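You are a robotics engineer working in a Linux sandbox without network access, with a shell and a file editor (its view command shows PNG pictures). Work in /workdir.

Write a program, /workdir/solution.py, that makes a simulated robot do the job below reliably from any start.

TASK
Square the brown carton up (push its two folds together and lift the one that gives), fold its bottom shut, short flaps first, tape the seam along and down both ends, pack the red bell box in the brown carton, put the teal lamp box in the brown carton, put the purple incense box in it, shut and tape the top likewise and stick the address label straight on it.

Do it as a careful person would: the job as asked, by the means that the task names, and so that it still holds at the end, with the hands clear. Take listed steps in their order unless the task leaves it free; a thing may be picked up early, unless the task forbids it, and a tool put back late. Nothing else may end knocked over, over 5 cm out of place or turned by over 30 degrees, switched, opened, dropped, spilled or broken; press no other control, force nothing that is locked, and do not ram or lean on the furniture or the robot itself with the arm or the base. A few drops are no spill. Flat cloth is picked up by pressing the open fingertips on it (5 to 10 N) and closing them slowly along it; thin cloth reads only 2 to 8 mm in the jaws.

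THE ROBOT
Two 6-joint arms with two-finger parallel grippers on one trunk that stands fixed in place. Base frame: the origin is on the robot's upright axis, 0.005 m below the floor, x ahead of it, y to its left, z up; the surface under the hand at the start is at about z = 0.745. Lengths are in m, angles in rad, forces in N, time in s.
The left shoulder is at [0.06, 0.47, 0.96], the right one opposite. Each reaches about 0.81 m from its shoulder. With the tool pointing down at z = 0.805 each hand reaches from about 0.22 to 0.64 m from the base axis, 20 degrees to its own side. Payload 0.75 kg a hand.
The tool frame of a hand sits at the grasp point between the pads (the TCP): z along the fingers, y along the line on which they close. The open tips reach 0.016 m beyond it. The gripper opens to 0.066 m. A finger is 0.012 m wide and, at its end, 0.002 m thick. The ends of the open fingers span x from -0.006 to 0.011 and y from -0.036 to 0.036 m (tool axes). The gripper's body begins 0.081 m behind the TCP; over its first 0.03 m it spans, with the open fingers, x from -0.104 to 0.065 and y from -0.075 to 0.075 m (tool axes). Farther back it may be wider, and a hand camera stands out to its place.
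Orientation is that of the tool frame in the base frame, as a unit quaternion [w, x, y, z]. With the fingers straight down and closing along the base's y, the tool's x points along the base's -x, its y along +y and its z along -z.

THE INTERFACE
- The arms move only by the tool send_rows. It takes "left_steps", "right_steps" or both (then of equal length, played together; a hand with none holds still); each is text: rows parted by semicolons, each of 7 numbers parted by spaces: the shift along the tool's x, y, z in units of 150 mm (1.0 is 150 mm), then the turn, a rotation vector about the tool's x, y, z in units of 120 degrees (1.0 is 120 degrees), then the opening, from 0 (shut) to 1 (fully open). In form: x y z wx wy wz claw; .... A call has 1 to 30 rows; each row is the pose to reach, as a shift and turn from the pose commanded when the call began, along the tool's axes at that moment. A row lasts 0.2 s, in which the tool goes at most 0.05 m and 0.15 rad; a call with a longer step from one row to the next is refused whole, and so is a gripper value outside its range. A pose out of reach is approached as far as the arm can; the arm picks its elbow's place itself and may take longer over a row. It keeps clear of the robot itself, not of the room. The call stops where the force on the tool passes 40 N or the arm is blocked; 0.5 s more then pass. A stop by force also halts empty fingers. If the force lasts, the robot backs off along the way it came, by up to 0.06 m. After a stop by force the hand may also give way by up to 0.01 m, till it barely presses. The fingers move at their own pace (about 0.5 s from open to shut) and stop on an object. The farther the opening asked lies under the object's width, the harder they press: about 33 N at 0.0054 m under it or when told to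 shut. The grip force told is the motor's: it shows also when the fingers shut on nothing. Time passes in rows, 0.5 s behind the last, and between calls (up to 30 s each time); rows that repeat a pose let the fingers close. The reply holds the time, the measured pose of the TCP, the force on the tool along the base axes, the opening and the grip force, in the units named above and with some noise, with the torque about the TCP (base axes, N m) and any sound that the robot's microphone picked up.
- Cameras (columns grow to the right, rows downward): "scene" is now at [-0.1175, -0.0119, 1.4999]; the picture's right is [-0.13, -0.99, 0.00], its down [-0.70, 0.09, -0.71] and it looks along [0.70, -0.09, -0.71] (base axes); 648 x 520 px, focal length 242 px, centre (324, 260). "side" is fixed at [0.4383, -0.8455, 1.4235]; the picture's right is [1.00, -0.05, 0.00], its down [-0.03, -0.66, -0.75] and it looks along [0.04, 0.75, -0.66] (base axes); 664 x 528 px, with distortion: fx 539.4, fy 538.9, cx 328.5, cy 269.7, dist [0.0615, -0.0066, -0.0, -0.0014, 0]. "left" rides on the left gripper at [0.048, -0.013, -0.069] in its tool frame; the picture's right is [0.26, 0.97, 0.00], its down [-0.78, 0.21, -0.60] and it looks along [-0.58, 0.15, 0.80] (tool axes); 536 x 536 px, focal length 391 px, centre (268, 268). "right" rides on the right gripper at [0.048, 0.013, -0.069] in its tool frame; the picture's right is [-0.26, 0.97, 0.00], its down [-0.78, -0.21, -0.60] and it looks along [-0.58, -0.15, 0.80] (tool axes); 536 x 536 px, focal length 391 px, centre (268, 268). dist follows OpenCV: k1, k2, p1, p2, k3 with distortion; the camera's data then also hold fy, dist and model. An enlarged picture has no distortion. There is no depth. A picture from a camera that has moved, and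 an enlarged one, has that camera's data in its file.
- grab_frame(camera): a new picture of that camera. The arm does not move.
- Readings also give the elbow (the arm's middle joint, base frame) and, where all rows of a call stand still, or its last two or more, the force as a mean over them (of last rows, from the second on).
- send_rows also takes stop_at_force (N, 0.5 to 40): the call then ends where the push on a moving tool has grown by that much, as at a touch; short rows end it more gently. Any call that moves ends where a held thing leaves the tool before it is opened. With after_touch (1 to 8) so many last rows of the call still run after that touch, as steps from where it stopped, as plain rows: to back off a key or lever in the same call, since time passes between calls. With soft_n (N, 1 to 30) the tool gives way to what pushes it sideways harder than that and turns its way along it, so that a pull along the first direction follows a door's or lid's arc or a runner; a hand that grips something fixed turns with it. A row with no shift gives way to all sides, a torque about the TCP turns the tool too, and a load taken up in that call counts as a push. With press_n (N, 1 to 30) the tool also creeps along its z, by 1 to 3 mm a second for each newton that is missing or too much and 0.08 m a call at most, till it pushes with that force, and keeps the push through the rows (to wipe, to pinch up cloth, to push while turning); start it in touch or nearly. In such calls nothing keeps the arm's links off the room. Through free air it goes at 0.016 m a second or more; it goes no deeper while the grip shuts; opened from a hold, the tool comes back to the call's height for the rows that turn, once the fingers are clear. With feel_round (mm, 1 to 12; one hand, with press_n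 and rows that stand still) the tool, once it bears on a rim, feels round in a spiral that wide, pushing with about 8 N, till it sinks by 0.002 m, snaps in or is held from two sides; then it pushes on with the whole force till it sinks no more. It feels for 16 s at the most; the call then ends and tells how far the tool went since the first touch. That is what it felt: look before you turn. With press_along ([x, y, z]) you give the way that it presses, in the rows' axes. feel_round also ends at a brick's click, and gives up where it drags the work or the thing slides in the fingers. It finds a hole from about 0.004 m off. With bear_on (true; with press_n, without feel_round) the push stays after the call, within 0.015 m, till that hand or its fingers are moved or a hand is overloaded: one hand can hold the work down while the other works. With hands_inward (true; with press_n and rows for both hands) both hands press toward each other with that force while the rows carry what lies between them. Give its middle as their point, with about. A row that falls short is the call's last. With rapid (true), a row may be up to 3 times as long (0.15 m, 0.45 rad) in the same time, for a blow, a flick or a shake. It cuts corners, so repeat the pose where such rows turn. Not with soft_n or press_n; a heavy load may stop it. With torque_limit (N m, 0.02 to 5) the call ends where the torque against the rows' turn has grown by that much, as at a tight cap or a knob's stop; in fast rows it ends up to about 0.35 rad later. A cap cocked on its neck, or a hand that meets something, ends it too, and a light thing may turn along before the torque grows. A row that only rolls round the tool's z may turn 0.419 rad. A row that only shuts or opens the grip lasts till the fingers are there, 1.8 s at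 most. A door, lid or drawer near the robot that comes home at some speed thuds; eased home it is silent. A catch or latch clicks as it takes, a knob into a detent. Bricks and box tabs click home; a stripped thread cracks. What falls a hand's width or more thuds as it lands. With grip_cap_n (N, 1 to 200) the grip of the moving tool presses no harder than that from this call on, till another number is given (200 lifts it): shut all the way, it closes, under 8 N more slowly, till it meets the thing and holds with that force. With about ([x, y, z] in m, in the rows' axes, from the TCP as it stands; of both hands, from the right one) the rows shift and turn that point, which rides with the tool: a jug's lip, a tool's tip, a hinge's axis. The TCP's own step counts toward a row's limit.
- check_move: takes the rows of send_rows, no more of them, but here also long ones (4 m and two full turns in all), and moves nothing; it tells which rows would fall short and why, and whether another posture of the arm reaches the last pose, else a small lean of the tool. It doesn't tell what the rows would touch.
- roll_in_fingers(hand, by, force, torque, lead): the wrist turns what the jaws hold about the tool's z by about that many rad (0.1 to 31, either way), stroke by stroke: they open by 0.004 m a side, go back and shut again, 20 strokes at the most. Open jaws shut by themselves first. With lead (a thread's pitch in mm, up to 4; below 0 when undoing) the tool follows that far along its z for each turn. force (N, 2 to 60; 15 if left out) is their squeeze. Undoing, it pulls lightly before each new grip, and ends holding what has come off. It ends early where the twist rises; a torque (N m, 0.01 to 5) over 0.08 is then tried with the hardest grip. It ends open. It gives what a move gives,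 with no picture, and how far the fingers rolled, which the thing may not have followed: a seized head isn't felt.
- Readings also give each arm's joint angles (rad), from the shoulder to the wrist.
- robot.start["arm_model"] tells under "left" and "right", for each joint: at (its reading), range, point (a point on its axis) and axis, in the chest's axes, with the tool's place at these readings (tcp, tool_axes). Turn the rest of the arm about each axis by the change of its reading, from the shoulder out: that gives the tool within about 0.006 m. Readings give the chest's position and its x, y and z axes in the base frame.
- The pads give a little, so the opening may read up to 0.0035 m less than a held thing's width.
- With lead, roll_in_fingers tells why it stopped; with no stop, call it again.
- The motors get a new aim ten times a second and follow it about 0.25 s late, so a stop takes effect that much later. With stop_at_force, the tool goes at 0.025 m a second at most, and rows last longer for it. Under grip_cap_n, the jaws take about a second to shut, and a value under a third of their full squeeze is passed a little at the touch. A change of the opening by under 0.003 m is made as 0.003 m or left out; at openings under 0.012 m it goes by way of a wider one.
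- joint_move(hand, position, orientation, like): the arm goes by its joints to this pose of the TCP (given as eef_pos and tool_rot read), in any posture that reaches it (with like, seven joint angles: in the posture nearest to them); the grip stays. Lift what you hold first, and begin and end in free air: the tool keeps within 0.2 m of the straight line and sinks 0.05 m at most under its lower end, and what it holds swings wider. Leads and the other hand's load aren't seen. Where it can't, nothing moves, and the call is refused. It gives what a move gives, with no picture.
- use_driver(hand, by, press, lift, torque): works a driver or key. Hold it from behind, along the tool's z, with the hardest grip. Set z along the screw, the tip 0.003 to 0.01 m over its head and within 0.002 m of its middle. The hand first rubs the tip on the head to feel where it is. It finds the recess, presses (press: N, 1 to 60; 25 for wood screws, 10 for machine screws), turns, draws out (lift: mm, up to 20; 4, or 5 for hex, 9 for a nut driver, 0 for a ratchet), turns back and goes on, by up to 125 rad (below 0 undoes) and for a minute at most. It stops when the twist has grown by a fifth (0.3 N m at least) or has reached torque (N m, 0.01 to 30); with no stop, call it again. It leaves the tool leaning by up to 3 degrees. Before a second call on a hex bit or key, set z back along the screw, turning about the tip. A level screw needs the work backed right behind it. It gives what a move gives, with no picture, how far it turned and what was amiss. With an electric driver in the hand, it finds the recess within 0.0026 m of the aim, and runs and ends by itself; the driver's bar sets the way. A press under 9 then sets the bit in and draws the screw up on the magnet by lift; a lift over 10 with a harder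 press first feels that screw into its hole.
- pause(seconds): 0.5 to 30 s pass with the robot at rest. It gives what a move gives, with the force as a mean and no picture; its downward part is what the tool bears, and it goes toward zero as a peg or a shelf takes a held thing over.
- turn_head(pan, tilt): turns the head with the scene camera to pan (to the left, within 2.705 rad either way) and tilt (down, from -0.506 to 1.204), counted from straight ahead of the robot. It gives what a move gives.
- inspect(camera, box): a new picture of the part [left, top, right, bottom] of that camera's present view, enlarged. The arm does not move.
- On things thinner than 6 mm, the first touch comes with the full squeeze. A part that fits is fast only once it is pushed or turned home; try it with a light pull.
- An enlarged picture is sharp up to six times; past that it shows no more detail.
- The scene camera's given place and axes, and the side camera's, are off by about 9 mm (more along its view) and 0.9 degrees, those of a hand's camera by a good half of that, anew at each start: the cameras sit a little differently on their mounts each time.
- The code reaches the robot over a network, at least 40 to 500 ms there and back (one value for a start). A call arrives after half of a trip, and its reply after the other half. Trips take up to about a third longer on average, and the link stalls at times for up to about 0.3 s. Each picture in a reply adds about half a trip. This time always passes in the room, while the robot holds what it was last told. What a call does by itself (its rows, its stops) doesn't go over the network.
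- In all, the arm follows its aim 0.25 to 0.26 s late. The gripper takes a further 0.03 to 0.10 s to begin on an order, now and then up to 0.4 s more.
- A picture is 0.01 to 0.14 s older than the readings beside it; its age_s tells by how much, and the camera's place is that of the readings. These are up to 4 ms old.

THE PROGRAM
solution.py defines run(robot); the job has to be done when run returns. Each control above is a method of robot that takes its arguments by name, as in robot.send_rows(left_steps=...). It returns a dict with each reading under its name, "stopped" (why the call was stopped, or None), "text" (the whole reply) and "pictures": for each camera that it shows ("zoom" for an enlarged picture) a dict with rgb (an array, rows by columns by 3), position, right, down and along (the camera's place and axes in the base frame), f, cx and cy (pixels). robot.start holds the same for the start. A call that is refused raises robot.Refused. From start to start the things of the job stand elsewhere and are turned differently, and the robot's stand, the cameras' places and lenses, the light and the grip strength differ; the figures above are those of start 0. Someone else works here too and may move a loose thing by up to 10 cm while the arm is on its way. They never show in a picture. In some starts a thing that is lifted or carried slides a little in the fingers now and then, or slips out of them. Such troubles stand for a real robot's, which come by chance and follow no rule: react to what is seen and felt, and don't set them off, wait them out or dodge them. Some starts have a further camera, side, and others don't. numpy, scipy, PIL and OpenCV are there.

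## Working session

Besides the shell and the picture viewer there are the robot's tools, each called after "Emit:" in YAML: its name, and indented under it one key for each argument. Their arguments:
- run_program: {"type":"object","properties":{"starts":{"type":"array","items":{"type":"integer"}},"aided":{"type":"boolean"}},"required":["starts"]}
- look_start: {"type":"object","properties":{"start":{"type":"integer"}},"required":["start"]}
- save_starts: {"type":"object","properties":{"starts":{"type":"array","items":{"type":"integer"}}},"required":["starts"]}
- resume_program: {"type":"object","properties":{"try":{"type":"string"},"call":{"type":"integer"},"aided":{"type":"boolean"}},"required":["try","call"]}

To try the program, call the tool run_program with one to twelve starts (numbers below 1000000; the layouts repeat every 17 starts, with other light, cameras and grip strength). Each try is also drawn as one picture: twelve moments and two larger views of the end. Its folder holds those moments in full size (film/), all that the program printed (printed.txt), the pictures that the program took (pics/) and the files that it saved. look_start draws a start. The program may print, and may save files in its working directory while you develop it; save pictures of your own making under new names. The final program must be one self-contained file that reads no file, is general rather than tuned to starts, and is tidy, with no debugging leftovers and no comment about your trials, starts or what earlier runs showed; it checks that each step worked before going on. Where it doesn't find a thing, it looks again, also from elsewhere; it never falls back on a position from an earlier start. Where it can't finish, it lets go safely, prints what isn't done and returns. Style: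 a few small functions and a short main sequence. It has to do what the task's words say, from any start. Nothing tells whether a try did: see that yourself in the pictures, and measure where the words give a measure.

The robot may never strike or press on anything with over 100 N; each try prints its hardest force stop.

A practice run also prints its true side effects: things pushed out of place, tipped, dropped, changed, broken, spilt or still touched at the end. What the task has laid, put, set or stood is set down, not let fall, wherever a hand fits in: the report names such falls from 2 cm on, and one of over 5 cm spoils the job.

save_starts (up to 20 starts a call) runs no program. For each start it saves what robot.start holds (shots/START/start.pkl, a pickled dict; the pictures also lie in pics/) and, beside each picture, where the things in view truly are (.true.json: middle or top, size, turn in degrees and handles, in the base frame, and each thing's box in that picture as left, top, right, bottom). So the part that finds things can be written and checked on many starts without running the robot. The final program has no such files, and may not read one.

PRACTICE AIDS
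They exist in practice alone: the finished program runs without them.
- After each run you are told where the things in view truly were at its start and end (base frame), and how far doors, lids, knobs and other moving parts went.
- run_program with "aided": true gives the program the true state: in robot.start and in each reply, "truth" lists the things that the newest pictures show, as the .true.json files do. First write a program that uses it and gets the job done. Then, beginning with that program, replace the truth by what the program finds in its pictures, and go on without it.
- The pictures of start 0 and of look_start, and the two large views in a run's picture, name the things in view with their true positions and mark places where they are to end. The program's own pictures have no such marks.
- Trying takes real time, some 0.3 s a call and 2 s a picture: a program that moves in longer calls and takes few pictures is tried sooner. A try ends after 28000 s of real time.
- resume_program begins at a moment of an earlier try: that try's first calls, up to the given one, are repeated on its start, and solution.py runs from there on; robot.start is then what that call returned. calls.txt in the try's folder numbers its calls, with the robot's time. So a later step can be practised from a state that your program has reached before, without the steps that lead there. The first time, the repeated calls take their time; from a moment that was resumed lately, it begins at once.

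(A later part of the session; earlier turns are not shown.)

View /workdir/pics/m.png

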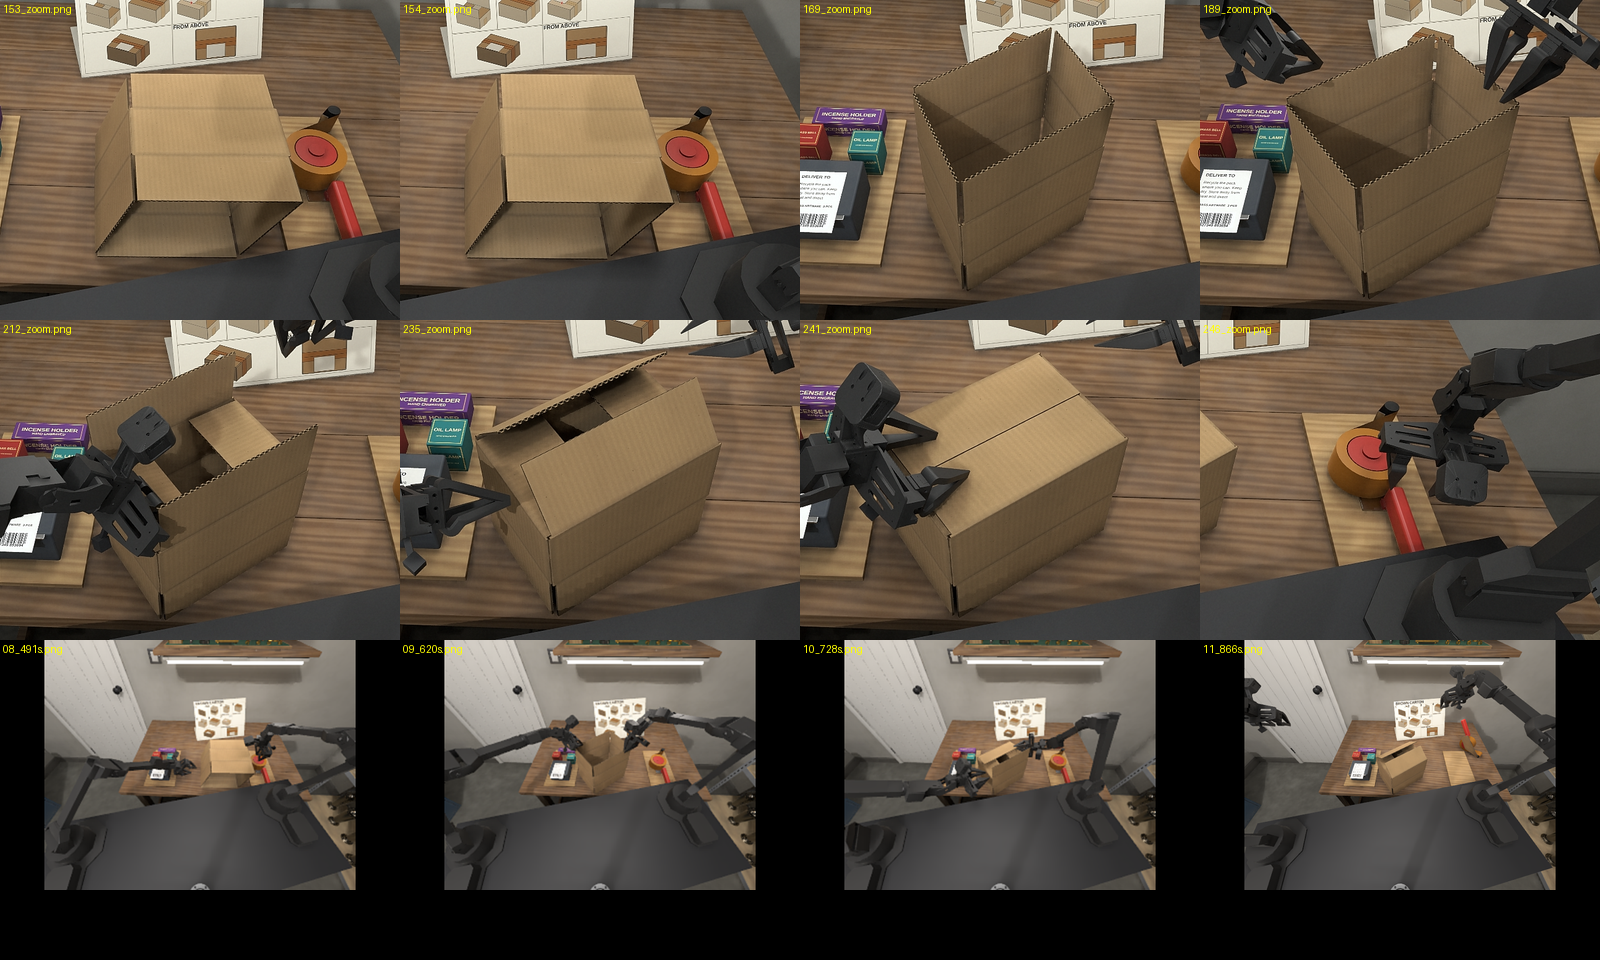

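```bash
cd /workdir && sed -n 96,530p dev/core.py
```

```text
# ---------------------------------------------------------------- arms

UPPER, FORE, HAND = np.array([0.06, 0, 0.3]), 0.3, 0.1997
TOOL = np.array([[0, 0, 1], [0, 1, 0], [-1, 0, 0.0]])
LOWEST = np.array([-3.054, -1.815, 0.035, -3.054, -1.832, -3.054])
HIGHEST = np.array([3.054, 1.221, 3.106, 3.054, 2.199, 3.054])
NEAREST, FARTHEST = 0.135, 0.599
PARKED = np.array([0.2, -0.2, 1.6, 0, 1.1, 0])
JAWS = 0.066
PINCH = 0.006  # by so much a rehearsed step may lack room, if there is no better one
FAST, STEADY, SLOW = 0.025, 0.012, 0.006
# A joint comes to rest off its command by its sag (linear in the levers of elbow,
# wrist, hand and camera) and by its friction, which grows with that sag.
SAG = np.array([[0, 0, 0, 0], [0.0334, -0.0033, 0.0276, -0.0035], [0, -0.0027, 0.028, -0.0077],
                [0, 0, 0.0728, 0.0118], [0, 0, 0.0233, 0.0118], [0, 0, 0, 0.025]])
BIAS = np.array([0, 0.0078, -0.0025, 0, 0, 0])
FRICTION = np.array([0.0028, 0.0107, 0.0053, 0.0032, 0.0043, 0.0038])
LOAD_FRICTION = np.array([0, 0.593, 0.384, 0, 0, 0])
STIFFNESS = np.array([170, 170, 300, 60, 150, 18.0])
# The hand as balls (x, y, z, radius) in the tool's axes: fingers, rail, cameras, wrist.
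HAND_BALLS = np.array(
    [[x, side * y, z, r] for x, y, z, r in [(0.003, 0.002, 0.012, 0.005), (0.003, 0.008, -0.012, 0.012),
                                            (-0.008, 0.016, -0.045, 0.013), (0.016, 0.016, -0.045, 0.013),
                                            (-0.008, 0.063, -0.088, 0.014), (0.013, 0.063, -0.088, 0.014),
                                            (0.003, 0.025, -0.095, 0.025)] for side in (1, -1)]
    + [[0.054, 0.015, -0.08, 0.013], [0.054, -0.015, -0.08, 0.013], [-0.08, 0, -0.105, 0.026],
       [-0.045, 0, -0.115, 0.025], [0, 0, -0.135, 0.035], [0, 0, -0.2, 0.04]])


class Way(NamedTuple):
    """A waypoint: true tool pose, opening on the way there, force to press with and metres a row."""
    p: np.ndarray
    R: np.ndarray
    grip: float
    pace: float = FAST
    push: np.ndarray = np.zeros(3)

    def moved(self, shift, pace=FAST):
        return Way(self.p + shift, self.R, self.grip, pace)


def tips(point, R, grip, pace=FAST, push=np.zeros(3), finger=0):
    """The waypoint that puts the fingertips' middle (or one finger, +1 or -1) on a point."""
    return Way(point - R @ [0.003, finger * grip * JAWS / 2, 0.016], R, grip, pace, push)


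def rows_between(a, b):
    return int(np.ceil(max(norm(b.p - a.p) / b.pace, norm(rotvec(a.R.T @ b.R)) / (0.04 + 4 * b.pace), 1e-6)))


def between(a, b, rows):
    """Places, axes and pushes from waypoint a (left out) to b."""
    share = np.arange(1, rows + 1)[:, None] / rows
    return a.p + share * (b.p - a.p), a.R @ turn(share * rotvec(a.R.T @ b.R)), a.push + share * (b.push - a.push)


class Arm:
    """One arm: its true pose, and the commands that bring it to a true pose."""
    shoulder = property(lambda self: self.stand + [0.06, 0.47 * self.side, 0.96])

    def __init__(self, name, reply):
        self.name = name
        self.side = 1 if name == "left" else -1
        self.signs = np.array([-self.side, 1, 1, -self.side, 1, -self.side])
        self.offsets, self.stand = np.zeros(6), np.zeros(3)
        self.strength, self.weight, self.load, self.taken = 0.0, 0.0, np.zeros((0, 4)), None
        self.grip = self.held = min(1.0, reply[name + "_width"] / JAWS)
        self.read(reply)
        self.halt()

    def read(self, reply):
        w, x, y, z = reply[self.name + "_tool_rot"]
        self.told = Place(self.stand + reply[self.name + "_eef_pos"], Rotation.from_quat([x, y, z, w]).as_matrix())
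        self.q = np.delete(reply[self.name + "_joint angles"], 2) * self.signs
        if abs(self.q[4]) > 0.1:
            self.q = self.angles(self.told.p[None], self.told.R[None], self.q)[0]
        self.width, self.strength = reply[self.name + "_width"], max(self.strength, reply[self.name + "_grip_force"])

    def halt(self):
        """Aim at staying where the arm is."""
        self.target, self.heading = self.q + self.offsets, np.zeros(6)
        self.aim, = self.commands(self.target[None], np.zeros((1, 3)))

    def reach(self, p, R):
        return norm(p - HAND * R[..., 2] - self.shoulder)

    @property
    def pose(self):
        return Place(*self.chain(self.q + self.offsets)[:2])

    @property
    def lag(self):
        return self.pose.p - self.goal.p

    @property
    def goal(self):
        return Way(*self.chain(self.target)[:2], self.grip, FAST, self.push)

    def chain(self, q):
        """Tool place and axes, each joint's axis, the elbow and the wrist at joint angles q."""
        q = np.moveaxis(q, -1, 0)[..., None]
        waist = turn(q[0] * Z)
        elbow = self.shoulder + waist @ turn(q[1] * Y) @ UPPER
        fore = waist @ turn((q[1] + q[2] - np.pi / 2) * Y)
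        wrist = elbow + FORE * fore[..., 0]
        rolled = fore @ turn(q[3] * X)
        hand = rolled @ turn(q[4] * Y) @ turn(q[5] * X)
        axes = [waist[..., 2], waist[..., 1], waist[..., 1], fore[..., 0], rolled[..., 1], hand[..., 0]]
        return wrist + HAND * hand[..., 0], hand @ TOOL, np.stack(axes, axis=-2), elbow, wrist

    def angles(self, p, R, before):
        """The joint angles along a path of tool poses, going on from the angles before."""
        wrist = p - HAND * R[..., 2] - self.shoulder
        upper, bend = norm(UPPER), np.arctan2(UPPER[0], UPPER[2])
        far = np.clip(norm(wrist), 0.02, upper + FORE - 1e-6)
        waist = np.arctan2(wrist[:, 1], wrist[:, 0])
        lift = np.arctan2(norm(wrist[:, :2]), wrist[:, 2]) - bend
        lift -= np.arccos((upper ** 2 + far ** 2 - FORE ** 2) / (2 * upper * far))
        elbow = np.pi + bend - np.arccos((upper ** 2 + FORE ** 2 - far ** 2) / (2 * upper * FORE))
        M = turn(np.outer(np.pi / 2 - lift - elbow, Y)) @ turn(np.outer(-waist, Z)) @ R @ TOOL.T
        plain = np.arctan2(M[:, 1, 0], -M[:, 2, 0])
        roll = np.unwrap(np.r_[before[3], plain], period=np.pi)[1:]
        tilt = np.arccos(np.clip(M[:, 0, 0], -1, 1)) * np.cos(roll - plain)
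        spin = np.unwrap(np.r_[before[5], np.arctan2(M[:, 0, 1], M[:, 0, 2]) + roll - plain])[1:]
        return np.column_stack([waist, lift, elbow, roll, tilt, spin])

    def room(self, p, R, q, planning=True):
        """How far a path stays from the ends of the arm's reach and joints, in metres (a radian as 0.1)."""
        reach, motors = self.reach(p, R), q - self.offsets
        jerk = planning * np.abs(np.diff(q, axis=0, prepend=q[:1])).max()
        return min((FARTHEST - 0.01 * self.weight - reach.max()) / (1 + 0.5 * self.weight), reach.min() - NEAREST, 0.1 * (0.9 - jerk),
                   0.1 * np.minimum(motors - LOWEST, HIGHEST - motors).min() - 0.003)

    def posture(self, ways):
        """The joint angles at the first waypoint from which the arm follows them all best."""
        parts = [between(a, b, rows_between(a, b)) for a, b in zip(ways[:1] + ways, ways)]
        p, R, _ = map(np.concatenate, zip(*parts))
        paths = [self.angles(p, R, [0, 0, 0, roll, 0, 0]) for roll in (-np.pi / 2, np.pi / 2)]
        return max(paths, key=lambda q: min(self.room(p, R, q), 0.02) - 0.001 * norm(q[0] - self.target))[0]

    def balls(self, q, loaded=True):
        """Balls round the hand, its load and the forearm along a joint path."""
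        p, R, _, elbow, wrist = self.chain(q)
        balls = np.vstack([HAND_BALLS, self.load[:None if loaded else 0]])
        balls[:8, 1] += np.sign(balls[:8, 1]) * self.grip * JAWS / 2
        forearm = wrist[:, None] + np.linspace(0.2, 1, 5)[:, None] * (elbow - wrist)[:, None]
        return np.hstack([p[:, None] + balls[:, :3] @ R.transpose(0, 2, 1), forearm]), np.r_[balls[:, 3], [0.035] * 5]

    def commands(self, q, push):
        """The poses to ask for so that the true joints follow q and the tool presses with push."""
        p, R, axes, elbow, wrist = self.chain(q)
        shoulder = np.broadcast_to(self.shoulder, p.shape)
        joints = np.stack([shoulder, shoulder, elbow, wrist, wrist, wrist], axis=1)
        levers = [spot[:, None] - joints for spot in (elbow, wrist, wrist + 0.1 * R[..., 2])] + [-0.1 * R[:, None, :, 0]]
        sag = sum(share * np.cross(lever, axes)[..., 2] for share, lever in zip(SAG.T, levers))
        effort = (np.cross(axes, p[:, None] - joints) * (push + self.weight * Z)[:, None]).sum(axis=-1) / STIFFNESS
        headings = []
        for change in np.diff(q, axis=0, prepend=self.target[None]):
            self.heading = np.clip(self.heading + change / 0.002, -1, 1)
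            headings.append(self.heading)
        self.target, self.push = q[-1], push[-1]
        friction = np.array(headings) * (FRICTION + LOAD_FRICTION * np.abs(sag))
        asked = np.clip(q - self.offsets - sag - BIAS + effort + friction, LOWEST + 0.005, HIGHEST - 0.005)
        return list(map(Place, *self.chain(asked)[:2]))


class Body:
    """The robot with both arms. Without a robot it only rehearses and notes the room that it had."""
    arms = property(lambda self: (self.left, self.right))

    def __init__(self, robot):
        self.robot = robot
        self.left, self.right = Arm("left", robot.start), Arm("right", robot.start)
        self.blocks = {"platform": BASE.block((-0.5, -0.6, 0), (0.175, 0.6, 0.833)),
                       "mast": BASE.block((-0.3, -0.1, 0), (-0.06, 0.1, 1.6)),
                       "left shoulder": BASE.block((0, 0.41, 0), (0.12, 0.53, 0.98)),
                       "right shoulder": BASE.block((0, -0.53, 0), (0.12, -0.41, 0.98))}
        self.work = []
        self.room, self.heard = np.inf, []

    def call(self, control, **arguments):
        reply = getattr(self.robot, control)(**arguments)
        self.heard += re.findall(r"\b(?:rip|snap)\b", reply["text"])
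        if "left_eef_pos" in reply:
            self.left.read(reply)
            self.right.read(reply)
        return reply

    def check(self, holds, trouble):
        if self.robot and not holds:
            raise Failed(trouble)

    def forget(self, *names):
        self.blocks = {name: block for name, block in self.blocks.items() if name not in names}

    def other(self, arm):
        return self.left if arm is self.right else self.right

    def rehearse(self, step, *arguments):
        """The least room, in metres, that the arms would have in a step; below zero it cannot be done."""
        double = copy.copy(self)
        double.robot, double.room, double.blocks = None, np.inf, dict(self.blocks)
        double.left, double.right = copy.copy(self.left), copy.copy(self.right)
        with suppress(Failed):
            step(double, *arguments)
        return double.room

    def choose(self, step, options, ample=0.012):
        """The first of the options that leaves ample room in a step, or else the one that leaves most."""
        best, widest = None, -PINCH
        for option in options:
            room = self.rehearse(step, option)
            if room > widest:
                best, widest = option, room
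            if widest > ample:
                break
        if best is None:
            self.room = -1
            raise Failed("there is no place where the arms can work")
        return best

    def best(self, step, options, ample=0.012):
        return step(self, self.choose(step, options, ample))

    def insist(self, arm, step, *arguments):
        """Do a step. Where a thing slips or the hand is stopped, let go, draw back and begin it again."""
        for _ in range(3 if self.robot else 0):
            with suppress(Failed):
                return step(self, *arguments)
            self.withdraw(arm)
        return step(self, *arguments)

    def withdraw(self, arm):
        """Put what the hand still holds back where it was taken, let go and park."""
        if arm.taken and arm.width > 0.002:
            with suppress(Failed):
                self.go(arm, arm.taken.moved(max(0, arm.goal.p[2] - arm.taken.p[2]) * Z, STEADY), arm.taken.moved(0, SLOW))
        arm.weight, arm.load = 0.0, np.zeros((0, 4))
        self.open(arm, min(1, max(arm.grip, arm.held) + 0.2))
        with suppress(Failed):
            self.go(arm, arm.goal.moved(0.04 * (Z - arm.goal.R[:, 2]), STEADY))
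        self.park(arm)

    def gaps(self, arm, q, working=False):
        """How far an arm stays from the things and the other arm along a joint path. At work its fingers may touch."""
        centres, radii = arm.balls(q)
        centres, radii, work = (centres[:, 4:], radii[4:], []) if working else (centres, radii, self.work)
        others, sizes = self.other(arm).balls(self.other(arm).target[None])
        apart = norm(centres[:, :, None] - others) - radii[:, None] - sizes
        return np.minimum(apart.min(axis=(1, 2)), clearance(centres, radii, [*self.blocks.values(), *work]))

    def route(self, arm, last):
        """A joint path to the angles last that keeps off the things, the work and the other arm."""
        first, chance = arm.target, np.random.default_rng(0)
        vias = first + np.sort(chance.random((1500, 2, 6)), axis=1) * (last - first)
        vias += chance.normal(size=(1500, 2, 6)) * chance.random((1500, 1, 1)) * [0.4, 0.7, 0.7, 0.2, 0.5, 0]
        vias = np.clip(vias, LOWEST + 0.2, HIGHEST - 0.2)
        plans = [np.array([first, last])] + [np.array([first, *via, last]) for via in vias]
        ends = self.gaps(arm, plans[0])
        paces = np.array([0.06, 0.06, 0.07, 0.11, 0.11, 0.13])
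        best, widest = None, -np.inf
        for plan in sorted(plans, key=lambda plan: norm(np.diff(plan, axis=0) / paces).sum()):
            q = np.vstack([np.linspace(a, b, int(norm((b - a) / paces)) + 2)[1:] for a, b in zip(plan, plan[1:])])
            rows = np.arange(len(q))
            wanted = np.minimum(0.03, np.minimum(ends[0] + 0.003 * rows, ends[1] + 0.003 * rows[::-1]) - 0.002)
            spare = min((self.gaps(arm, q) - wanted).min(), arm.room(*arm.chain(q)[:2], q) + 0.003)
            if spare > widest:
                best, widest = q, spare
            if spare >= 0:
                break
        if widest < -0.015:
            raise Failed(f"the {arm.name} arm finds no free way")
        return best

    def enter(self, arm, ways):
        """Go through free air to the first waypoint, in a posture that suits the others too."""
        last = arm.posture(ways)
        self.open(arm, ways[0].grip)
        self.allow(arm, ways[0].p[None], ways[0].R[None], last[None])
        self.swing(arm, last)

    def visit(self, arm, ways):
        self.enter(arm, ways)
        self.go(arm, *ways)

    def enter_both(self, pairs):
        for arm, *ways in zip(self.arms, *pairs):
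            self.enter(arm, ways)

    def park(self, arm):
        self.swing(arm, PARKED * [-arm.side, 1, 1, 1, 1, 1])

    def swing(self, arm, last):
        for _ in range(3 if self.robot else 0):
            self.turn_joints(arm, self.route(arm, last))
            self.settle(arm)
            if np.abs(arm.q + arm.offsets - last).max() < 0.5:
                break
            arm.halt()
            self.settle(arm)
        self.check(norm(arm.pose.p - arm.chain(last)[0]) < 0.04, f"the {arm.name} hand does not get to its work")
        arm.target = arm.target if self.robot else last

    def turn_joints(self, arm, q):
        self.send({arm: arm.commands(q, np.zeros((len(q), 3)))})

    def settle(self, arm, stopped=False):
        """Bring the motors to their aim by a joint move, since rows count from a command that drifts and that a stop resets."""
        x, y, z, w = Rotation.from_matrix(arm.aim.R).as_quat().tolist()
        with suppress(self.robot.Refused):
            stopped = self.call("joint_move", hand=arm.name, position=(arm.aim.p - arm.stand).tolist(), orientation=[w, x, y, z],
                                like=np.insert(arm.q * arm.signs, 2, 0).tolist())["stopped"]
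        arm.aim = arm.told if stopped else arm.aim

    def allow(self, arm, p, R, q):
        self.check(arm.room(p, R, q, planning=False) > -0.012, f"the {arm.name} hand cannot reach its work")
        if not self.robot:
            gap = self.gaps(arm, q, working=True).min()
            self.room = min(self.room, arm.room(p, R, q), max(gap, gap / 4), gap + 0.009)
            if self.room < -PINCH:
                raise Failed("there is no room")

    def move(self, ways):
        """Lead the arms together through their lists of waypoints; the jaws change while they stand."""
        parts, last = {arm: [] for arm in ways}, {arm: arm.goal for arm in ways}
        for ends in zip(*ways.values()):
            ends = dict(zip(ways, ends))
            for arm, end in ends.items():
                if end.grip != arm.grip:
                    self.follow(parts)
                    self.open(arm, end.grip)
            rows = max(rows_between(last[arm], ends[arm]) for arm in ways)
            for arm in ways:
                parts[arm].append(between(last[arm], ends[arm], rows))
            last = ends
        self.follow(parts)

    def go(self, arm, *ways):
        self.move({arm: ways})

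    def together(self, pairs):
        self.move(dict(zip(self.arms, zip(*pairs))))

    def follow(self, parts):
        commands = {}
        for arm in filter(parts.get, parts):
            p, R, push = map(np.concatenate, zip(*parts[arm]))
            q = arm.angles(p, R, arm.target)
            self.allow(arm, p, R, q)
            commands[arm], parts[arm] = arm.commands(q, push), []
        if commands:
            self.send(commands)

    def open(self, arm, grip, force=200):
        if grip != arm.grip:
            arm.grip = grip
            self.send({arm: [arm.aim]}, grip_cap_n=force)
            arm.held, arm.taken = arm.width / JAWS, None if grip else arm.goal

    def ease(self, arm):
        """Take most of the allowance for friction off an arm that stays and presses, since it reads as force."""
        arm.heading = 0.4 * arm.heading
        self.go(arm, arm.goal)

    def wait(self, seconds):
        if self.robot:
            self.call("pause", seconds=seconds)

    def send(self, commands, **options):
        """Send the arms' commanded poses, leaving out a few that are out of reach.

        Friction reads as force, most in a stretched arm, so a stop or two are gone past.
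        """
        rows, stops = cut_rows(commands) if self.robot else [], 0
        for arm in [] if self.robot else commands:
            arm.q = arm.target - arm.offsets
        while rows:
            for arm, poses in zip(commands, zip(*rows[:30])):
                numbers = [np.r_[(p - arm.aim.p) @ arm.aim.R / 0.15, np.degrees(rotvec(arm.aim.R.T @ R)) / 120, arm.grip]
                           for p, R in poses]
                options[arm.name + "_steps"] = ";".join(" ".join(f"{x:.5f}" for x in row) for row in numbers)
            reply = self.call("send_rows", **options)
            stopped = reply["stopped"] or "".join(re.findall("out of reach.*", reply["text"]))
            done, short = int((re.findall(r"row (\d+)", stopped) or [30])[0]), "out of reach" in stopped
            for arm, *poses in zip(commands, *rows[:done - short]):
                arm.aim = [arm.aim, *poses][-1]
            if stopped:
                stops += 1
                stretched = any(arm.name in stopped and arm.reach(*arm.pose) > 0.45 for arm in self.arms)
                patience = 6 if short or "grip_cap_n" in options else (1 + 2 * stretched) * ("force" in stopped)
                self.recover(commands if stops > patience else [])
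            rows = cut_rows(dict(zip(commands, zip(*rows[done:])))) if stopped else rows[done:]

    def recover(self, blocked):
        for arm in blocked:
            arm.halt()
        for arm in self.arms:
            self.settle(arm, stopped=True)
        self.check(not blocked, "a hand was stopped on its way")


def cut_rows(commands):
    """The arms' commanded poses in rows that the robot takes, and in short ones where an arm is nearly stretched."""
    def length(arm, a, b):
        stretch = abs(arm.reach(*a) - arm.reach(*b)) / max(0.002, 0.15 * (0.575 - 0.008 * arm.weight - arm.reach(*a)))
        return max(norm(b.p - a.p) / 0.048, norm(rotvec(a.R.T @ b.R)) / 0.147, stretch)

    rows, last = [], [arm.aim for arm in commands]
    for poses in zip(*commands.values()):
        n = 1 + int(max(map(length, commands, last, poses)))
        rows += zip(*[map(Place, *between(Way(*a, 0), Way(*b, 0), n)[:2]) for a, b in zip(last, poses)])
        last = poses
    return rows
```

```bash
cd /workdir && cat dev/stub.py; cat dev/rec.py; cat odd.sh tr.sh
```

```text
import sys; sys.path.insert(0,'/workdir/dev')
from rec import *
def run(robot): drive(robot)
"""Record / replay robot replies, stage-wise resume (practice only)."""
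import pickle,os,time,copy,traceback,glob,sys
import numpy as np
from stages import *
import sight,stages,core
Arm.taken=None; Arm.strength=0
np.set_printoptions(precision=4, suppress=True, linewidth=200)
def log(*a):
    with open('log.txt','a') as f: print(*a,file=f)
class Rec:
    def __init__(s,robot,n=0):
        s.robot,s.start,s.Refused,s.n,s.truth=robot,robot.start,robot.Refused,n,{}; s.f=open('replies.pkl','wb'); s.keep('start',{},s.start)
    def keep(s,name,k,r):
        if s.f: pickle.dump((name,k,r),s.f); s.f.flush()
        s.time=r.get('time_s',getattr(s,'time',0))
        for t in r.get('truth') or []: s.truth[t['name']]=dict(t,n=s.n)
    time=0
    def __getattr__(s,name):
        if name.startswith('_'): raise AttributeError(name)
        def f(**k):
            try: r=getattr(s.robot,name)(**k)
            except s.Refused as e: log(f'[{s.n}] REFUSED',name,e); raise
            s.n+=1; s.keep(name,k,r)
            extra=[l for l in r['text'].split('\n') if not l.startswith(('left_','right_','chest','head pan','time_s','left joints allow','right joints allow','taken','stops so far','stopped in')) and 'of its own' not in l]
            if extra and all('heard: rip' in x and 'snap' not in x for x in extra) and not r['stopped']: extra=[]
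            if extra or r['stopped']: log(f'[{s.n}] {where()}:',r['stopped'] or '',*extra)
            if 'left_eef_pos' in r:
                with open('trace.txt','a') as g: print(s.n,round(s.time),where(),*[f"| {a[0]} F{np.round(r[a+'_wrist_force']).astype(int)} w{r[a+'_width']*1000:.0f}" for a in ('left','right')],s.parts(),file=g)
            return r
        return f
    def parts(s):
        c=s.truth.get('brown carton')
        return (f"{c['centre']} y{c['yaw']} t{c['tilt']} " if c and c['n']==s.n else '')+' '.join(''.join(w[0] for w in k.split()[2:])+f"={t['now']:.0f}" for k,t in sorted(s.truth.items()) if 'now' in t and t['n']==s.n and abs(t['now'])>1.5 and k[13:] not in('back wall','right wall'))
def where():
    return '/'.join(f'{x.name}:{x.lineno}' for x in [x for x in traceback.extract_stack() if 'stages' in x.filename and x.name[0]!='<'][-1:])
class Tape:
    Refused=KeyError
    def __init__(s,run):
        s.all=[]; f=open(f'/workdir/runs/{run}/replies.pkl','rb')
        try:
            while 1: s.all.append(pickle.load(f))
        except EOFError: pass
        s.start=s.all[0][2]; s.i=0
    def __getattr__(s,name):
        if name.startswith('_'): raise AttributeError(name)
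        def f(**k):
            pic=lambda n:n in('inspect','grab_frame')
            if pic(name):
                s.i+=1
                while not pic(s.all[s.i][0]): s.i+=1
                return s.all[s.i][2]
            while s.i+1<len(s.all) and not pic(s.all[s.i+1][0]): s.i+=1
            return next(r for n,_,r in s.all[s.i::-1] if not pic(n))
        return f
def az(P): return np.degrees(np.arctan2(P.R[1,0],P.R[0,0]))
def draw(view,blocks,hiders,name,edges=None):
    im=np.ascontiguousarray(view.rgb[...,::-1]); o,sp,n=outline(view,blocks,hiders)
    for p in view.pixels(on_blocks(blocks,o,sp)): cv2.circle(im,tuple((p*16).astype(int).tolist()),10,(255,0,0),-1,cv2.LINE_AA,4)
    os.makedirs(os.path.dirname(name),exist_ok=True); cv2.imwrite(name,im)
def instrument(R):
    rf,fd,ch=Worker.fit,Worker.find,Body.choose; last={}
    def refine(b,view,shape,*a,**k):
        out=rf(b,view,shape,*a,**k); last['s']=last.get('s',[])+[round(float(out[1]),2)]
        if len(a)>3 or k: draw(view,shape(*out[0]),[],f'p/{R.n:03d}.png')
        return out
    def find(b,name,shape,guess,*a,**k):
        if not b.robot: return fd(b,name,shape,guess,*a,**k)
        last['s']=[]
        try: out=fd(b,name,shape,guess,*a,**k)
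        except Failed: log(f'[{R.n}] NOT FOUND',name,last['s']); raise
        P=out[0]; d=P.within(guess); t=R.truth.get({'tape gun':'red tape gun','tape gun in the hand':'red tape gun'}.get(name,'brown carton' if 'carton' in name else name)); err=''
        if t and t['n']>=R.n-2:
            G=getattr(b,'gauge',BASE); c=G.at(*np.ravel(t.get('handles') or t['centre'])); e=P.p-c
            if 'standing' in name:
                far=WIDE*rot(Z,out[1] if len(out)<3 else b.angle)@X+[0,CARD/2,0]; e=min((P.at(*s*far[:2],-HALF)-c for s in(1,-1)),key=norm)
            err=f"err{(e*1000).round().astype(int)[:3 if 'hand' in name or 'standing' in name else 2]} {(az(P)-az(G)-t['yaw']+45)%90-45:.0f}"
        log(f'[{R.n}] {name}',last['s'],f'moved{(d.p*1000).round().astype(int)[:2]} {az(d):.0f}',*[round(float(x),3 if x<1 else 1) for x in out[1:]],err,R.parts().split(' t')[-1] if 'carton' in name else '')
        return out
    def choose(b,step,options,*a):
        t=time.process_time(); o=ch(b,step,options,*a)
        if b.robot:
            P=o if isinstance(o,Place) else None
            log('   chose',getattr(step,'func',step).__name__,(P.within(b.board).p[:2].round(2),round(az(P.within(b.board))),'az',round(az(P))) if P else [x for x in o if not isinstance(x,Place)] if isinstance(o,tuple) else o,'room',round(1000*b.rehearse(step,o)),f'cpu {time.process_time()-t:.0f}')
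        return o
    def calibrate(b,mat):
        M=sight.calibrate(b,mat); c=R.truth.get('brown carton')
        if c:
            w=R.truth.get('brown carton right wall'); d=np.subtract(w['centre'],c['centre']) if w else rot(Z,c['yaw'])@X
            b.gauge=M@BASE.within(Place(np.r_[c['centre'][:2],M.p[2]],rot(Z,np.degrees(np.arctan2(d[1],d[0]))))); log('   gauge',((M.p-c['centre']+.00175*Z)*1000).round(1),round(az(b.gauge),2),(1000*b.left.stand).round(),(1000*b.right.stand).round())
        return M
    rl=stages.roll
    def roll(b,*rows,**k):
        n=rl(b,*rows,**k)
        if b.robot and (n or len(rows[-1])>4 or rows[-1][3]==.002): log(f'[{R.n}] rips',n,gun_truth(b,R))
        return n
    stages.roll=roll
    def init(s,*a):
        Exception.__init__(s,*a); f=sys._getframe(1); o=f.f_locals.get('self') or f.f_locals.get('body')
        if getattr(o,'robot',None): log(f'[{R.n}] RAISED',where(),*a)
    Failed.__init__=init
    al=Body.allow
    def allow(b,arm,p,Rr,q):
        if b.robot and arm.room(p,Rr,q)<0.0:
            r=arm.reach(p,Rr); m=q-arm.offsets; j=np.minimum(m-LOWEST,HIGHEST-m).min(0)
            d={'far':FARTHEST-.01*arm.weight-r.max(),'near':r.min()-NEAREST,f'q{j.argmin()}':0.1*j.min()-0.003,'jerk':0.1*(0.9-np.abs(np.diff(q,axis=0,prepend=q[:1])).max())}
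            log('   TIGHT',where(),arm.name,*[f'{k} {1000*v:.0f}' for k,v in d.items() if v<0])
        al(b,arm,p,Rr,q)
    Body.allow=allow
    Worker.fit,Worker.find,Body.choose,stages.calibrate=refine,find,choose,calibrate
STEPS=['survey','square','set_square','fold_flaps','tape',None,None,'turn_upright','pack','fold_flaps','tape',None,None,'stick_label']
def state_file(robot):
    t=robot.start.get('time_s',1e9); s=os.getcwd().split('_')[-1]
    if t<1: return None
    return min(sorted(glob.glob(f'/workdir/runs/*_{s}/state_*_t*.pkl'))[::-1],key=lambda f:abs(float(f[:-4].split('_t')[-1])-t))
def drive(robot,last=99):
    resume=state_file(robot)
    if resume: log('resume',resume[14:],robot.start.get('time_s'))
    if resume:
        k,n,state=pickle.load(open(resume,'rb')); R=Rec(robot,n); instrument(R)
        b=Worker.__new__(Worker); b.angle=2; b.__dict__.update(state); b.robot=R; b.blocks.update(gun_blocks(b.gun) if 'gun' in b.blocks and 'roll' not in b.blocks else {})
    else: k=0; R=Rec(robot); instrument(R); b=Worker(R)
    for i in range(k,min(last+1,len(STEPS))):
        if not STEPS[i]: continue
        pickle.dump((i,R.n,{a:v for a,v in b.__dict__.items() if a!='robot'}),open(f'state_{i}_{R.n}_t{R.time:.1f}.pkl','wb'))
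        log(f'== {i} {STEPS[i]} call {R.n} t={R.time:.0f}')
        try: getattr(stages,STEPS[i])(b)
        except Exception as e:
            log('FAILED',repr(e),' < '.join(f'{x.name}:{x.lineno}' for x in traceback.extract_tb(e.__traceback__)[::-1] if 'rec.py' not in x.filename),R.parts()); break
        b.wait(0.5)
    else: pickle.dump((i+1,R.n,{a:v for a,v in b.__dict__.items() if a!='robot'}),open(f'state_{i+1}_{R.n}_t{R.time:.1f}.pkl','wb')); log(f'== end call {R.n} t={R.time:.0f}')
    return b
def restore(robot):
    k,n,state=pickle.load(open(state_file(robot),'rb')); R=Rec(robot,n); instrument(R)
    b=Worker.__new__(Worker); b.__dict__.update(state); b.robot=R; return b,R
def gun_truth(b,R):
    """true roller place/swing in the carton's axes, and what the arm believes"""
    t=R.truth['red tape gun']; G,top=b.gauge,b.top; h=(G.at(*t['handles'][0])-top.p)@top.R; d=(G.at(*t['centre'])-top.p)@top.R-h; a=np.arctan2(d[0],-d[2])-np.arctan2(17,93.5)
    q=h+.234*np.array([np.sin(a),0,-np.cos(a)])-.033*np.array([np.cos(a),0,np.sin(a)]); q[1]+=2.5*(d[1]-.0005)
    P=(b.right.pose@b.right.gun); g=P.shifted(*ROLLER).within(top); f=lambda x:','.join(str(round(1000*y)) for y in x)
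    return f"fk {f(g.p)} {np.degrees(np.arctan2(g.u[0],-g.u[2])):.0f} true {f(q)} {np.degrees(a):.0f} dh {f(h-P.within(top).p)} w{1000*b.right.width:.1f}"
def at(robot,run,k,n):
    """worker with the state of step k, the arms as they are now"""
    _,_,st=pickle.load(open(glob.glob(f'/workdir/runs/{run}/state_{k}_*')[0],'rb')); R=Rec(robot,n); instrument(R)
    b=Worker.__new__(Worker); b.__dict__.update(st); b.robot=R
    for a in b.arms: a.read(robot.start); a.grip=min(1,a.width/JAWS); a.halt(); b.settle(a)
    return b,R
#!/bin/bash
# odd.sh RUNPREFIX: only the unusual lines of the logs
cd /workdir; python3 - "$@" <<'P'
import sys,glob,re
for d in sorted(glob.glob(f'runs/{sys.argv[1]}*')):
    print('##',d[5:]); steps=[]
    for l in open(d+'/log.txt'):
        l=re.sub(r' +',' ',l.strip()).replace('; the commanded pose is now the measured one','').replace(' (the readings are from after the stop)','').replace('the force on the tool passed its limit at ','').replace('[ ','[').replace(', approached as far as the arm can','')
        if l.startswith('=='): steps.append(l.split()[1]+':'+l.split()[-2]); continue
        if 'overbend' in l and 'held thing' in l or ' rips ' in l or l.endswith('heard: snap') or l.startswith('gauge'): continue
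        m=re.search(r'room (-?\d+)',l)
        if m and int(m[1])>=2: continue
        m=re.search(r'\] [a-z ]+ \[([\d., ]+)\] moved\[(.*?)\] (\S+)',l)
        if m:
            e=re.search(r'err\[(.*?)\]',l); big=max(abs(int(x)) for x in m[2].split())>15 or abs(int(m[3]))>5+9*('hand' in l)
            if float(m[1].split(',')[0])>.6 and not(e and max(abs(int(x)) for x in e[1].split())>4) and not(big and len(steps)>2 and 'box' not in l): continue
        print(re.sub(r' [bflr][bt]f=(89|90|91)','',l).replace(' carton','')[:210 if 'FAILED' in l else 130])
    print(*steps)
P
#!/bin/bash
# tr.sh RUN A Z: condensed trace
awk -v a=$2 -v z=$3 '$1>=a && $1<=z' /workdir/runs/$1/trace.txt | sed -E 's/^([0-9]+) [0-9]+ /\1 /; s/ +/ /g; s/\[ /[/g; s/ \| [lr] F/ /g; s/0\.([0-9]+)/.\1/g; s/,//g; s/ t90//' | awk '{k=$0; sub(/^[0-9]+ [^ ]+ \[[^]]*\]/,"",k); sub(/\[[^]]*\]/,"",k); if(k!=p) print; p=k}' | cut -c1-${4:-130}
```

View /workdir/runs/115_start113/film/11_866s.png

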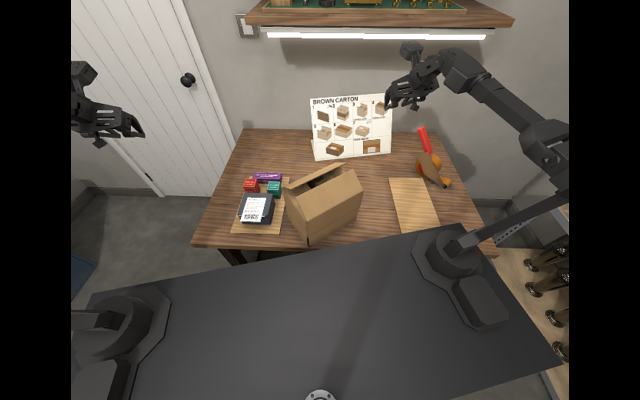

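```bash
cd /workdir; sed 's/drive(robot)/drive(robot,4)/' dev/stub.py > solution.py
```

```text
(no output)
```

Emit:
run_program:
  starts: [108,113]
  aided: true

```text
start 108: the program ran to its end; ended at 896 s after 274 calls; force stops 0; side effects: none; picture: runs/116_start108/film.png
truly, at the start (base frame, m): brown carton middle [0.436, -0.104, 0.736], turned -94.0 degrees; red bell box middle [0.556, 0.175, 0.783], turned -97.0 degrees; brown carton inside top [0.392, -0.101, 0.822], turned -94.0 degrees; teal lamp box middle [0.545, 0.075, 0.776], turned -97.0 degrees; purple incense box middle [0.635, 0.115, 0.764], turned -97.0 degrees; address label middle [0.411, 0.141, 0.821], turned -97.0 degrees; brown carton left bottom flap middle [0.349, -0.063, 0.743], turned to 0.0 degrees (shut 90.0, open 0.0); brown carton front bottom flap middle [0.343, -0.098, 0.736], turned to 0.0 degrees (shut 90.0, open 0.0); brown carton left wall middle [0.439, -0.069, 0.743], turned to 2.0 degrees (shut 90.0, open 0.0); label feeder middle [0.437, 0.138, 0.783], turned -97.0 degrees; brown carton back bottom flap middle [0.331, -0.267, 0.745], turned to 0.0 degrees (shut 90.0, open 0.0); brown carton back wall middle [0.425, -0.274, 0.745], turned to 178.0 degrees (shut 90.0, open 0.0); brown carton left top flap middle [0.528, -0.076, 0.743], turned to 0.0 degrees (shut 90.0, open 0.0); brown carton front top flap middle [0.53, -0.111, 0.736], turned to 0.0 degrees (shut 90.0, open 0.0); order board middle [0.506, 0.13, 0.74], turned -97.0 degrees; brown carton back top flap middle [0.518, -0.28, 0.745], turned to 0.0 degrees (shut 90.0, open 0.0)
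truly, at the end (base frame, m): brown carton middle [0.318, -0.178, 0.87], turned -72.0 degrees; red bell box middle [0.556, 0.175, 0.783], turned -97.0 degrees; brown carton inside top [0.4, -0.15, 0.915], turned -72.0 degrees; teal lamp box middle [0.544, 0.076, 0.776], turned -97.0 degrees; purple incense box middle [0.635, 0.116, 0.764], turned -97.0 degrees; address label middle [0.411, 0.142, 0.821], turned -97.0 degrees; red tape gun middle [0.509, -0.522, 0.775], turned 4.0 degrees; tape gun board middle [0.537, -0.525, 0.74], turned -92.0 degrees; brown carton right wall middle [0.439, -0.268, 0.87], turned to 88.3 degrees (shut 90.0, open 0.0); brown carton right bottom flap middle [0.427, -0.227, 0.916], turned to 91.1 degrees (shut 90.0, open 0.0); brown carton front bottom flap middle [0.359, -0.164, 0.921], turned to 90.2 degrees (shut 90.0, open 0.0); brown carton front top flap middle [0.318, -0.177, 0.777], turned to 1.0 degrees (shut 90.0, open 0.0); brown carton back bottom flap middle [0.443, -0.141, 0.921], turned to 90.3 degrees (shut 90.0, open 0.0); brown carton back wall middle [0.484, -0.127, 0.87], turned to 91.7 degrees (shut 90.0, open 0.0); brown carton back top flap middle [0.484, -0.127, 0.777], turned to 0.5 degrees (shut 90.0, open 0.0)
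truly, parts that move: brown carton left bottom flap turns from 90 (shut) to 0 (open) degrees: 0 at the start, 0 to 107 on the way, 90 at the end; brown carton front bottom flap turns from 90 (shut) to 0 (open) degrees: 0 at the start, -1 to 90.3 on the way, 90.2 at the end; brown carton left wall turns from 90 (shut) to 0 (open) degrees: 2 at the start, 2 to 135 on the way, 88.3 at the end; brown carton back bottom flap turns from 90 (shut) to 0 (open) degrees: 0 at the start, -0.4 to 90.3 on the way, 90.3 at the end; brown carton back wall turns from 90 (shut) to 0 (open) degrees: 178 at the start, 45 to 178 on the way, 91.7 at the end; brown carton left top flap turns from 90 (shut) to 0 (open) degrees: 0 at the start, 0 to 0 on the way, 0 at the end; brown carton front top flap turns from 90 (shut) to 0 (open) degrees: 0 at the start, 0 to 2.1 on the way, 1 at the end; brown carton back top flap turns from 90 (shut) to 0 (open) degrees: 0 at the start, -0.1 to 1.8 on the way, 0.5 at the end

start 113: the program ran to its end; ended at 1003 s after 284 calls; force stops 0; side effects: none; picture: runs/116_start113/film.png
truly, at the start (base frame, m): brown carton middle [0.415, -0.123, 0.736], turned -114.0 degrees; red bell box middle [0.55, 0.154, 0.784], turned -104.0 degrees; brown carton inside top [0.374, -0.105, 0.823], turned -114.0 degrees; teal lamp box middle [0.526, 0.057, 0.776], turned -104.0 degrees; purple incense box middle [0.62, 0.085, 0.764], turned -104.0 degrees; address label middle [0.402, 0.139, 0.821], turned -104.0 degrees; red tape gun middle [0.335, -0.532, 0.775], turned -13.0 degrees; label feeder middle [0.427, 0.133, 0.784], turned -104.0 degrees; tape gun board middle [0.351, -0.54, 0.74], turned -103.0 degrees; brown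 carton right top flap middle [0.414, -0.347, 0.739], turned to -0.0 degrees (shut 90.0, open 0.0); brown carton back top flap middle [0.432, -0.316, 0.746], turned to 0.0 degrees (shut 90.0, open 0.0); brown carton back wall middle [0.346, -0.278, 0.746], turned to 178.0 degrees (shut 90.0, open 0.0); order board middle [0.494, 0.116, 0.74], turned -104.0 degrees; brown carton left bottom flap middle [0.346, -0.054, 0.743], turned to 0.0 degrees (shut 90.0, open 0.0); brown carton front bottom flap middle [0.329, -0.085, 0.736], turned to 0.0 degrees (shut 90.0, open 0.0); brown carton back bottom flap middle [0.26, -0.24, 0.746], turned to 0.0 degrees (shut 90.0, open 0.0)
truly, at the end (base frame, m): brown carton middle [0.283, -0.166, 0.871], turned -66.0 degrees; red bell box middle [0.55, 0.154, 0.784], turned -104.0 degrees; brown carton inside top [0.362, -0.131, 0.915], turned -66.0 degrees; teal lamp box middle [0.526, 0.057, 0.776], turned -104.0 degrees; purple incense box middle [0.62, 0.085, 0.764], turned -104.0 degrees; address label middle [0.402, 0.139, 0.821], turned -104.0 degrees; red tape gun middle [0.333, -0.52, 0.775], turned 0.0 degrees; tape gun board middle [0.351, -0.54, 0.74], turned -103.0 degrees; brown carton right wall middle [0.413, -0.245, 0.871], turned to 87.9 degrees (shut 90.0, open 0.0); brown carton right bottom flap middle [0.397, -0.205, 0.915], turned to 92.7 degrees (shut 90.0, open 0.0); brown carton front top flap middle [0.284, -0.166, 0.777], turned to 1.1 degrees (shut 90.0, open 0.0); brown carton front bottom flap middle [0.323, -0.149, 0.921], turned to 90.2 degrees (shut 90.0, open 0.0); brown carton back bottom flap middle [0.405, -0.119, 0.921], turned to 90.2 degrees (shut 90.0, open 0.0)
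truly, parts that move: brown carton right top flap turns from 90 (shut) to 0 (open) degrees: -0 at the start, -0 to -0 on the way, -0 at the end; brown carton back top flap turns from 90 (shut) to 0 (open) degrees: 0 at the start, 0 to 3.5 on the way, 0.2 at the end; brown carton back wall turns from 90 (shut) to 0 (open) degrees: 178 at the start, 45 to 178 on the way, 92.1 at the end; brown carton left bottom flap turns from 90 (shut) to 0 (open) degrees: 0 at the start, 0 to 106 on the way, 90 at the end; brown carton front bottom flap turns from 90 (shut) to 0 (open) degrees: 0 at the start, -0.8 to 90.3 on the way, 90.2 at the end; brown carton back bottom flap turns from 90 (shut) to 0 (open) degrees: 0 at the start, -1.5 to 90.3 on the way, 90.2 at the end; brown carton front top flap turns from 90 (shut) to 0 (open) degrees: 0 at the start, -1.5 to 1.7 on the way, 1.1 at the end; brown carton left wall turns from 90 (shut) to 0 (open) degrees: 2 at the start, 2 to 135 on the way, 87.9 at the end
```

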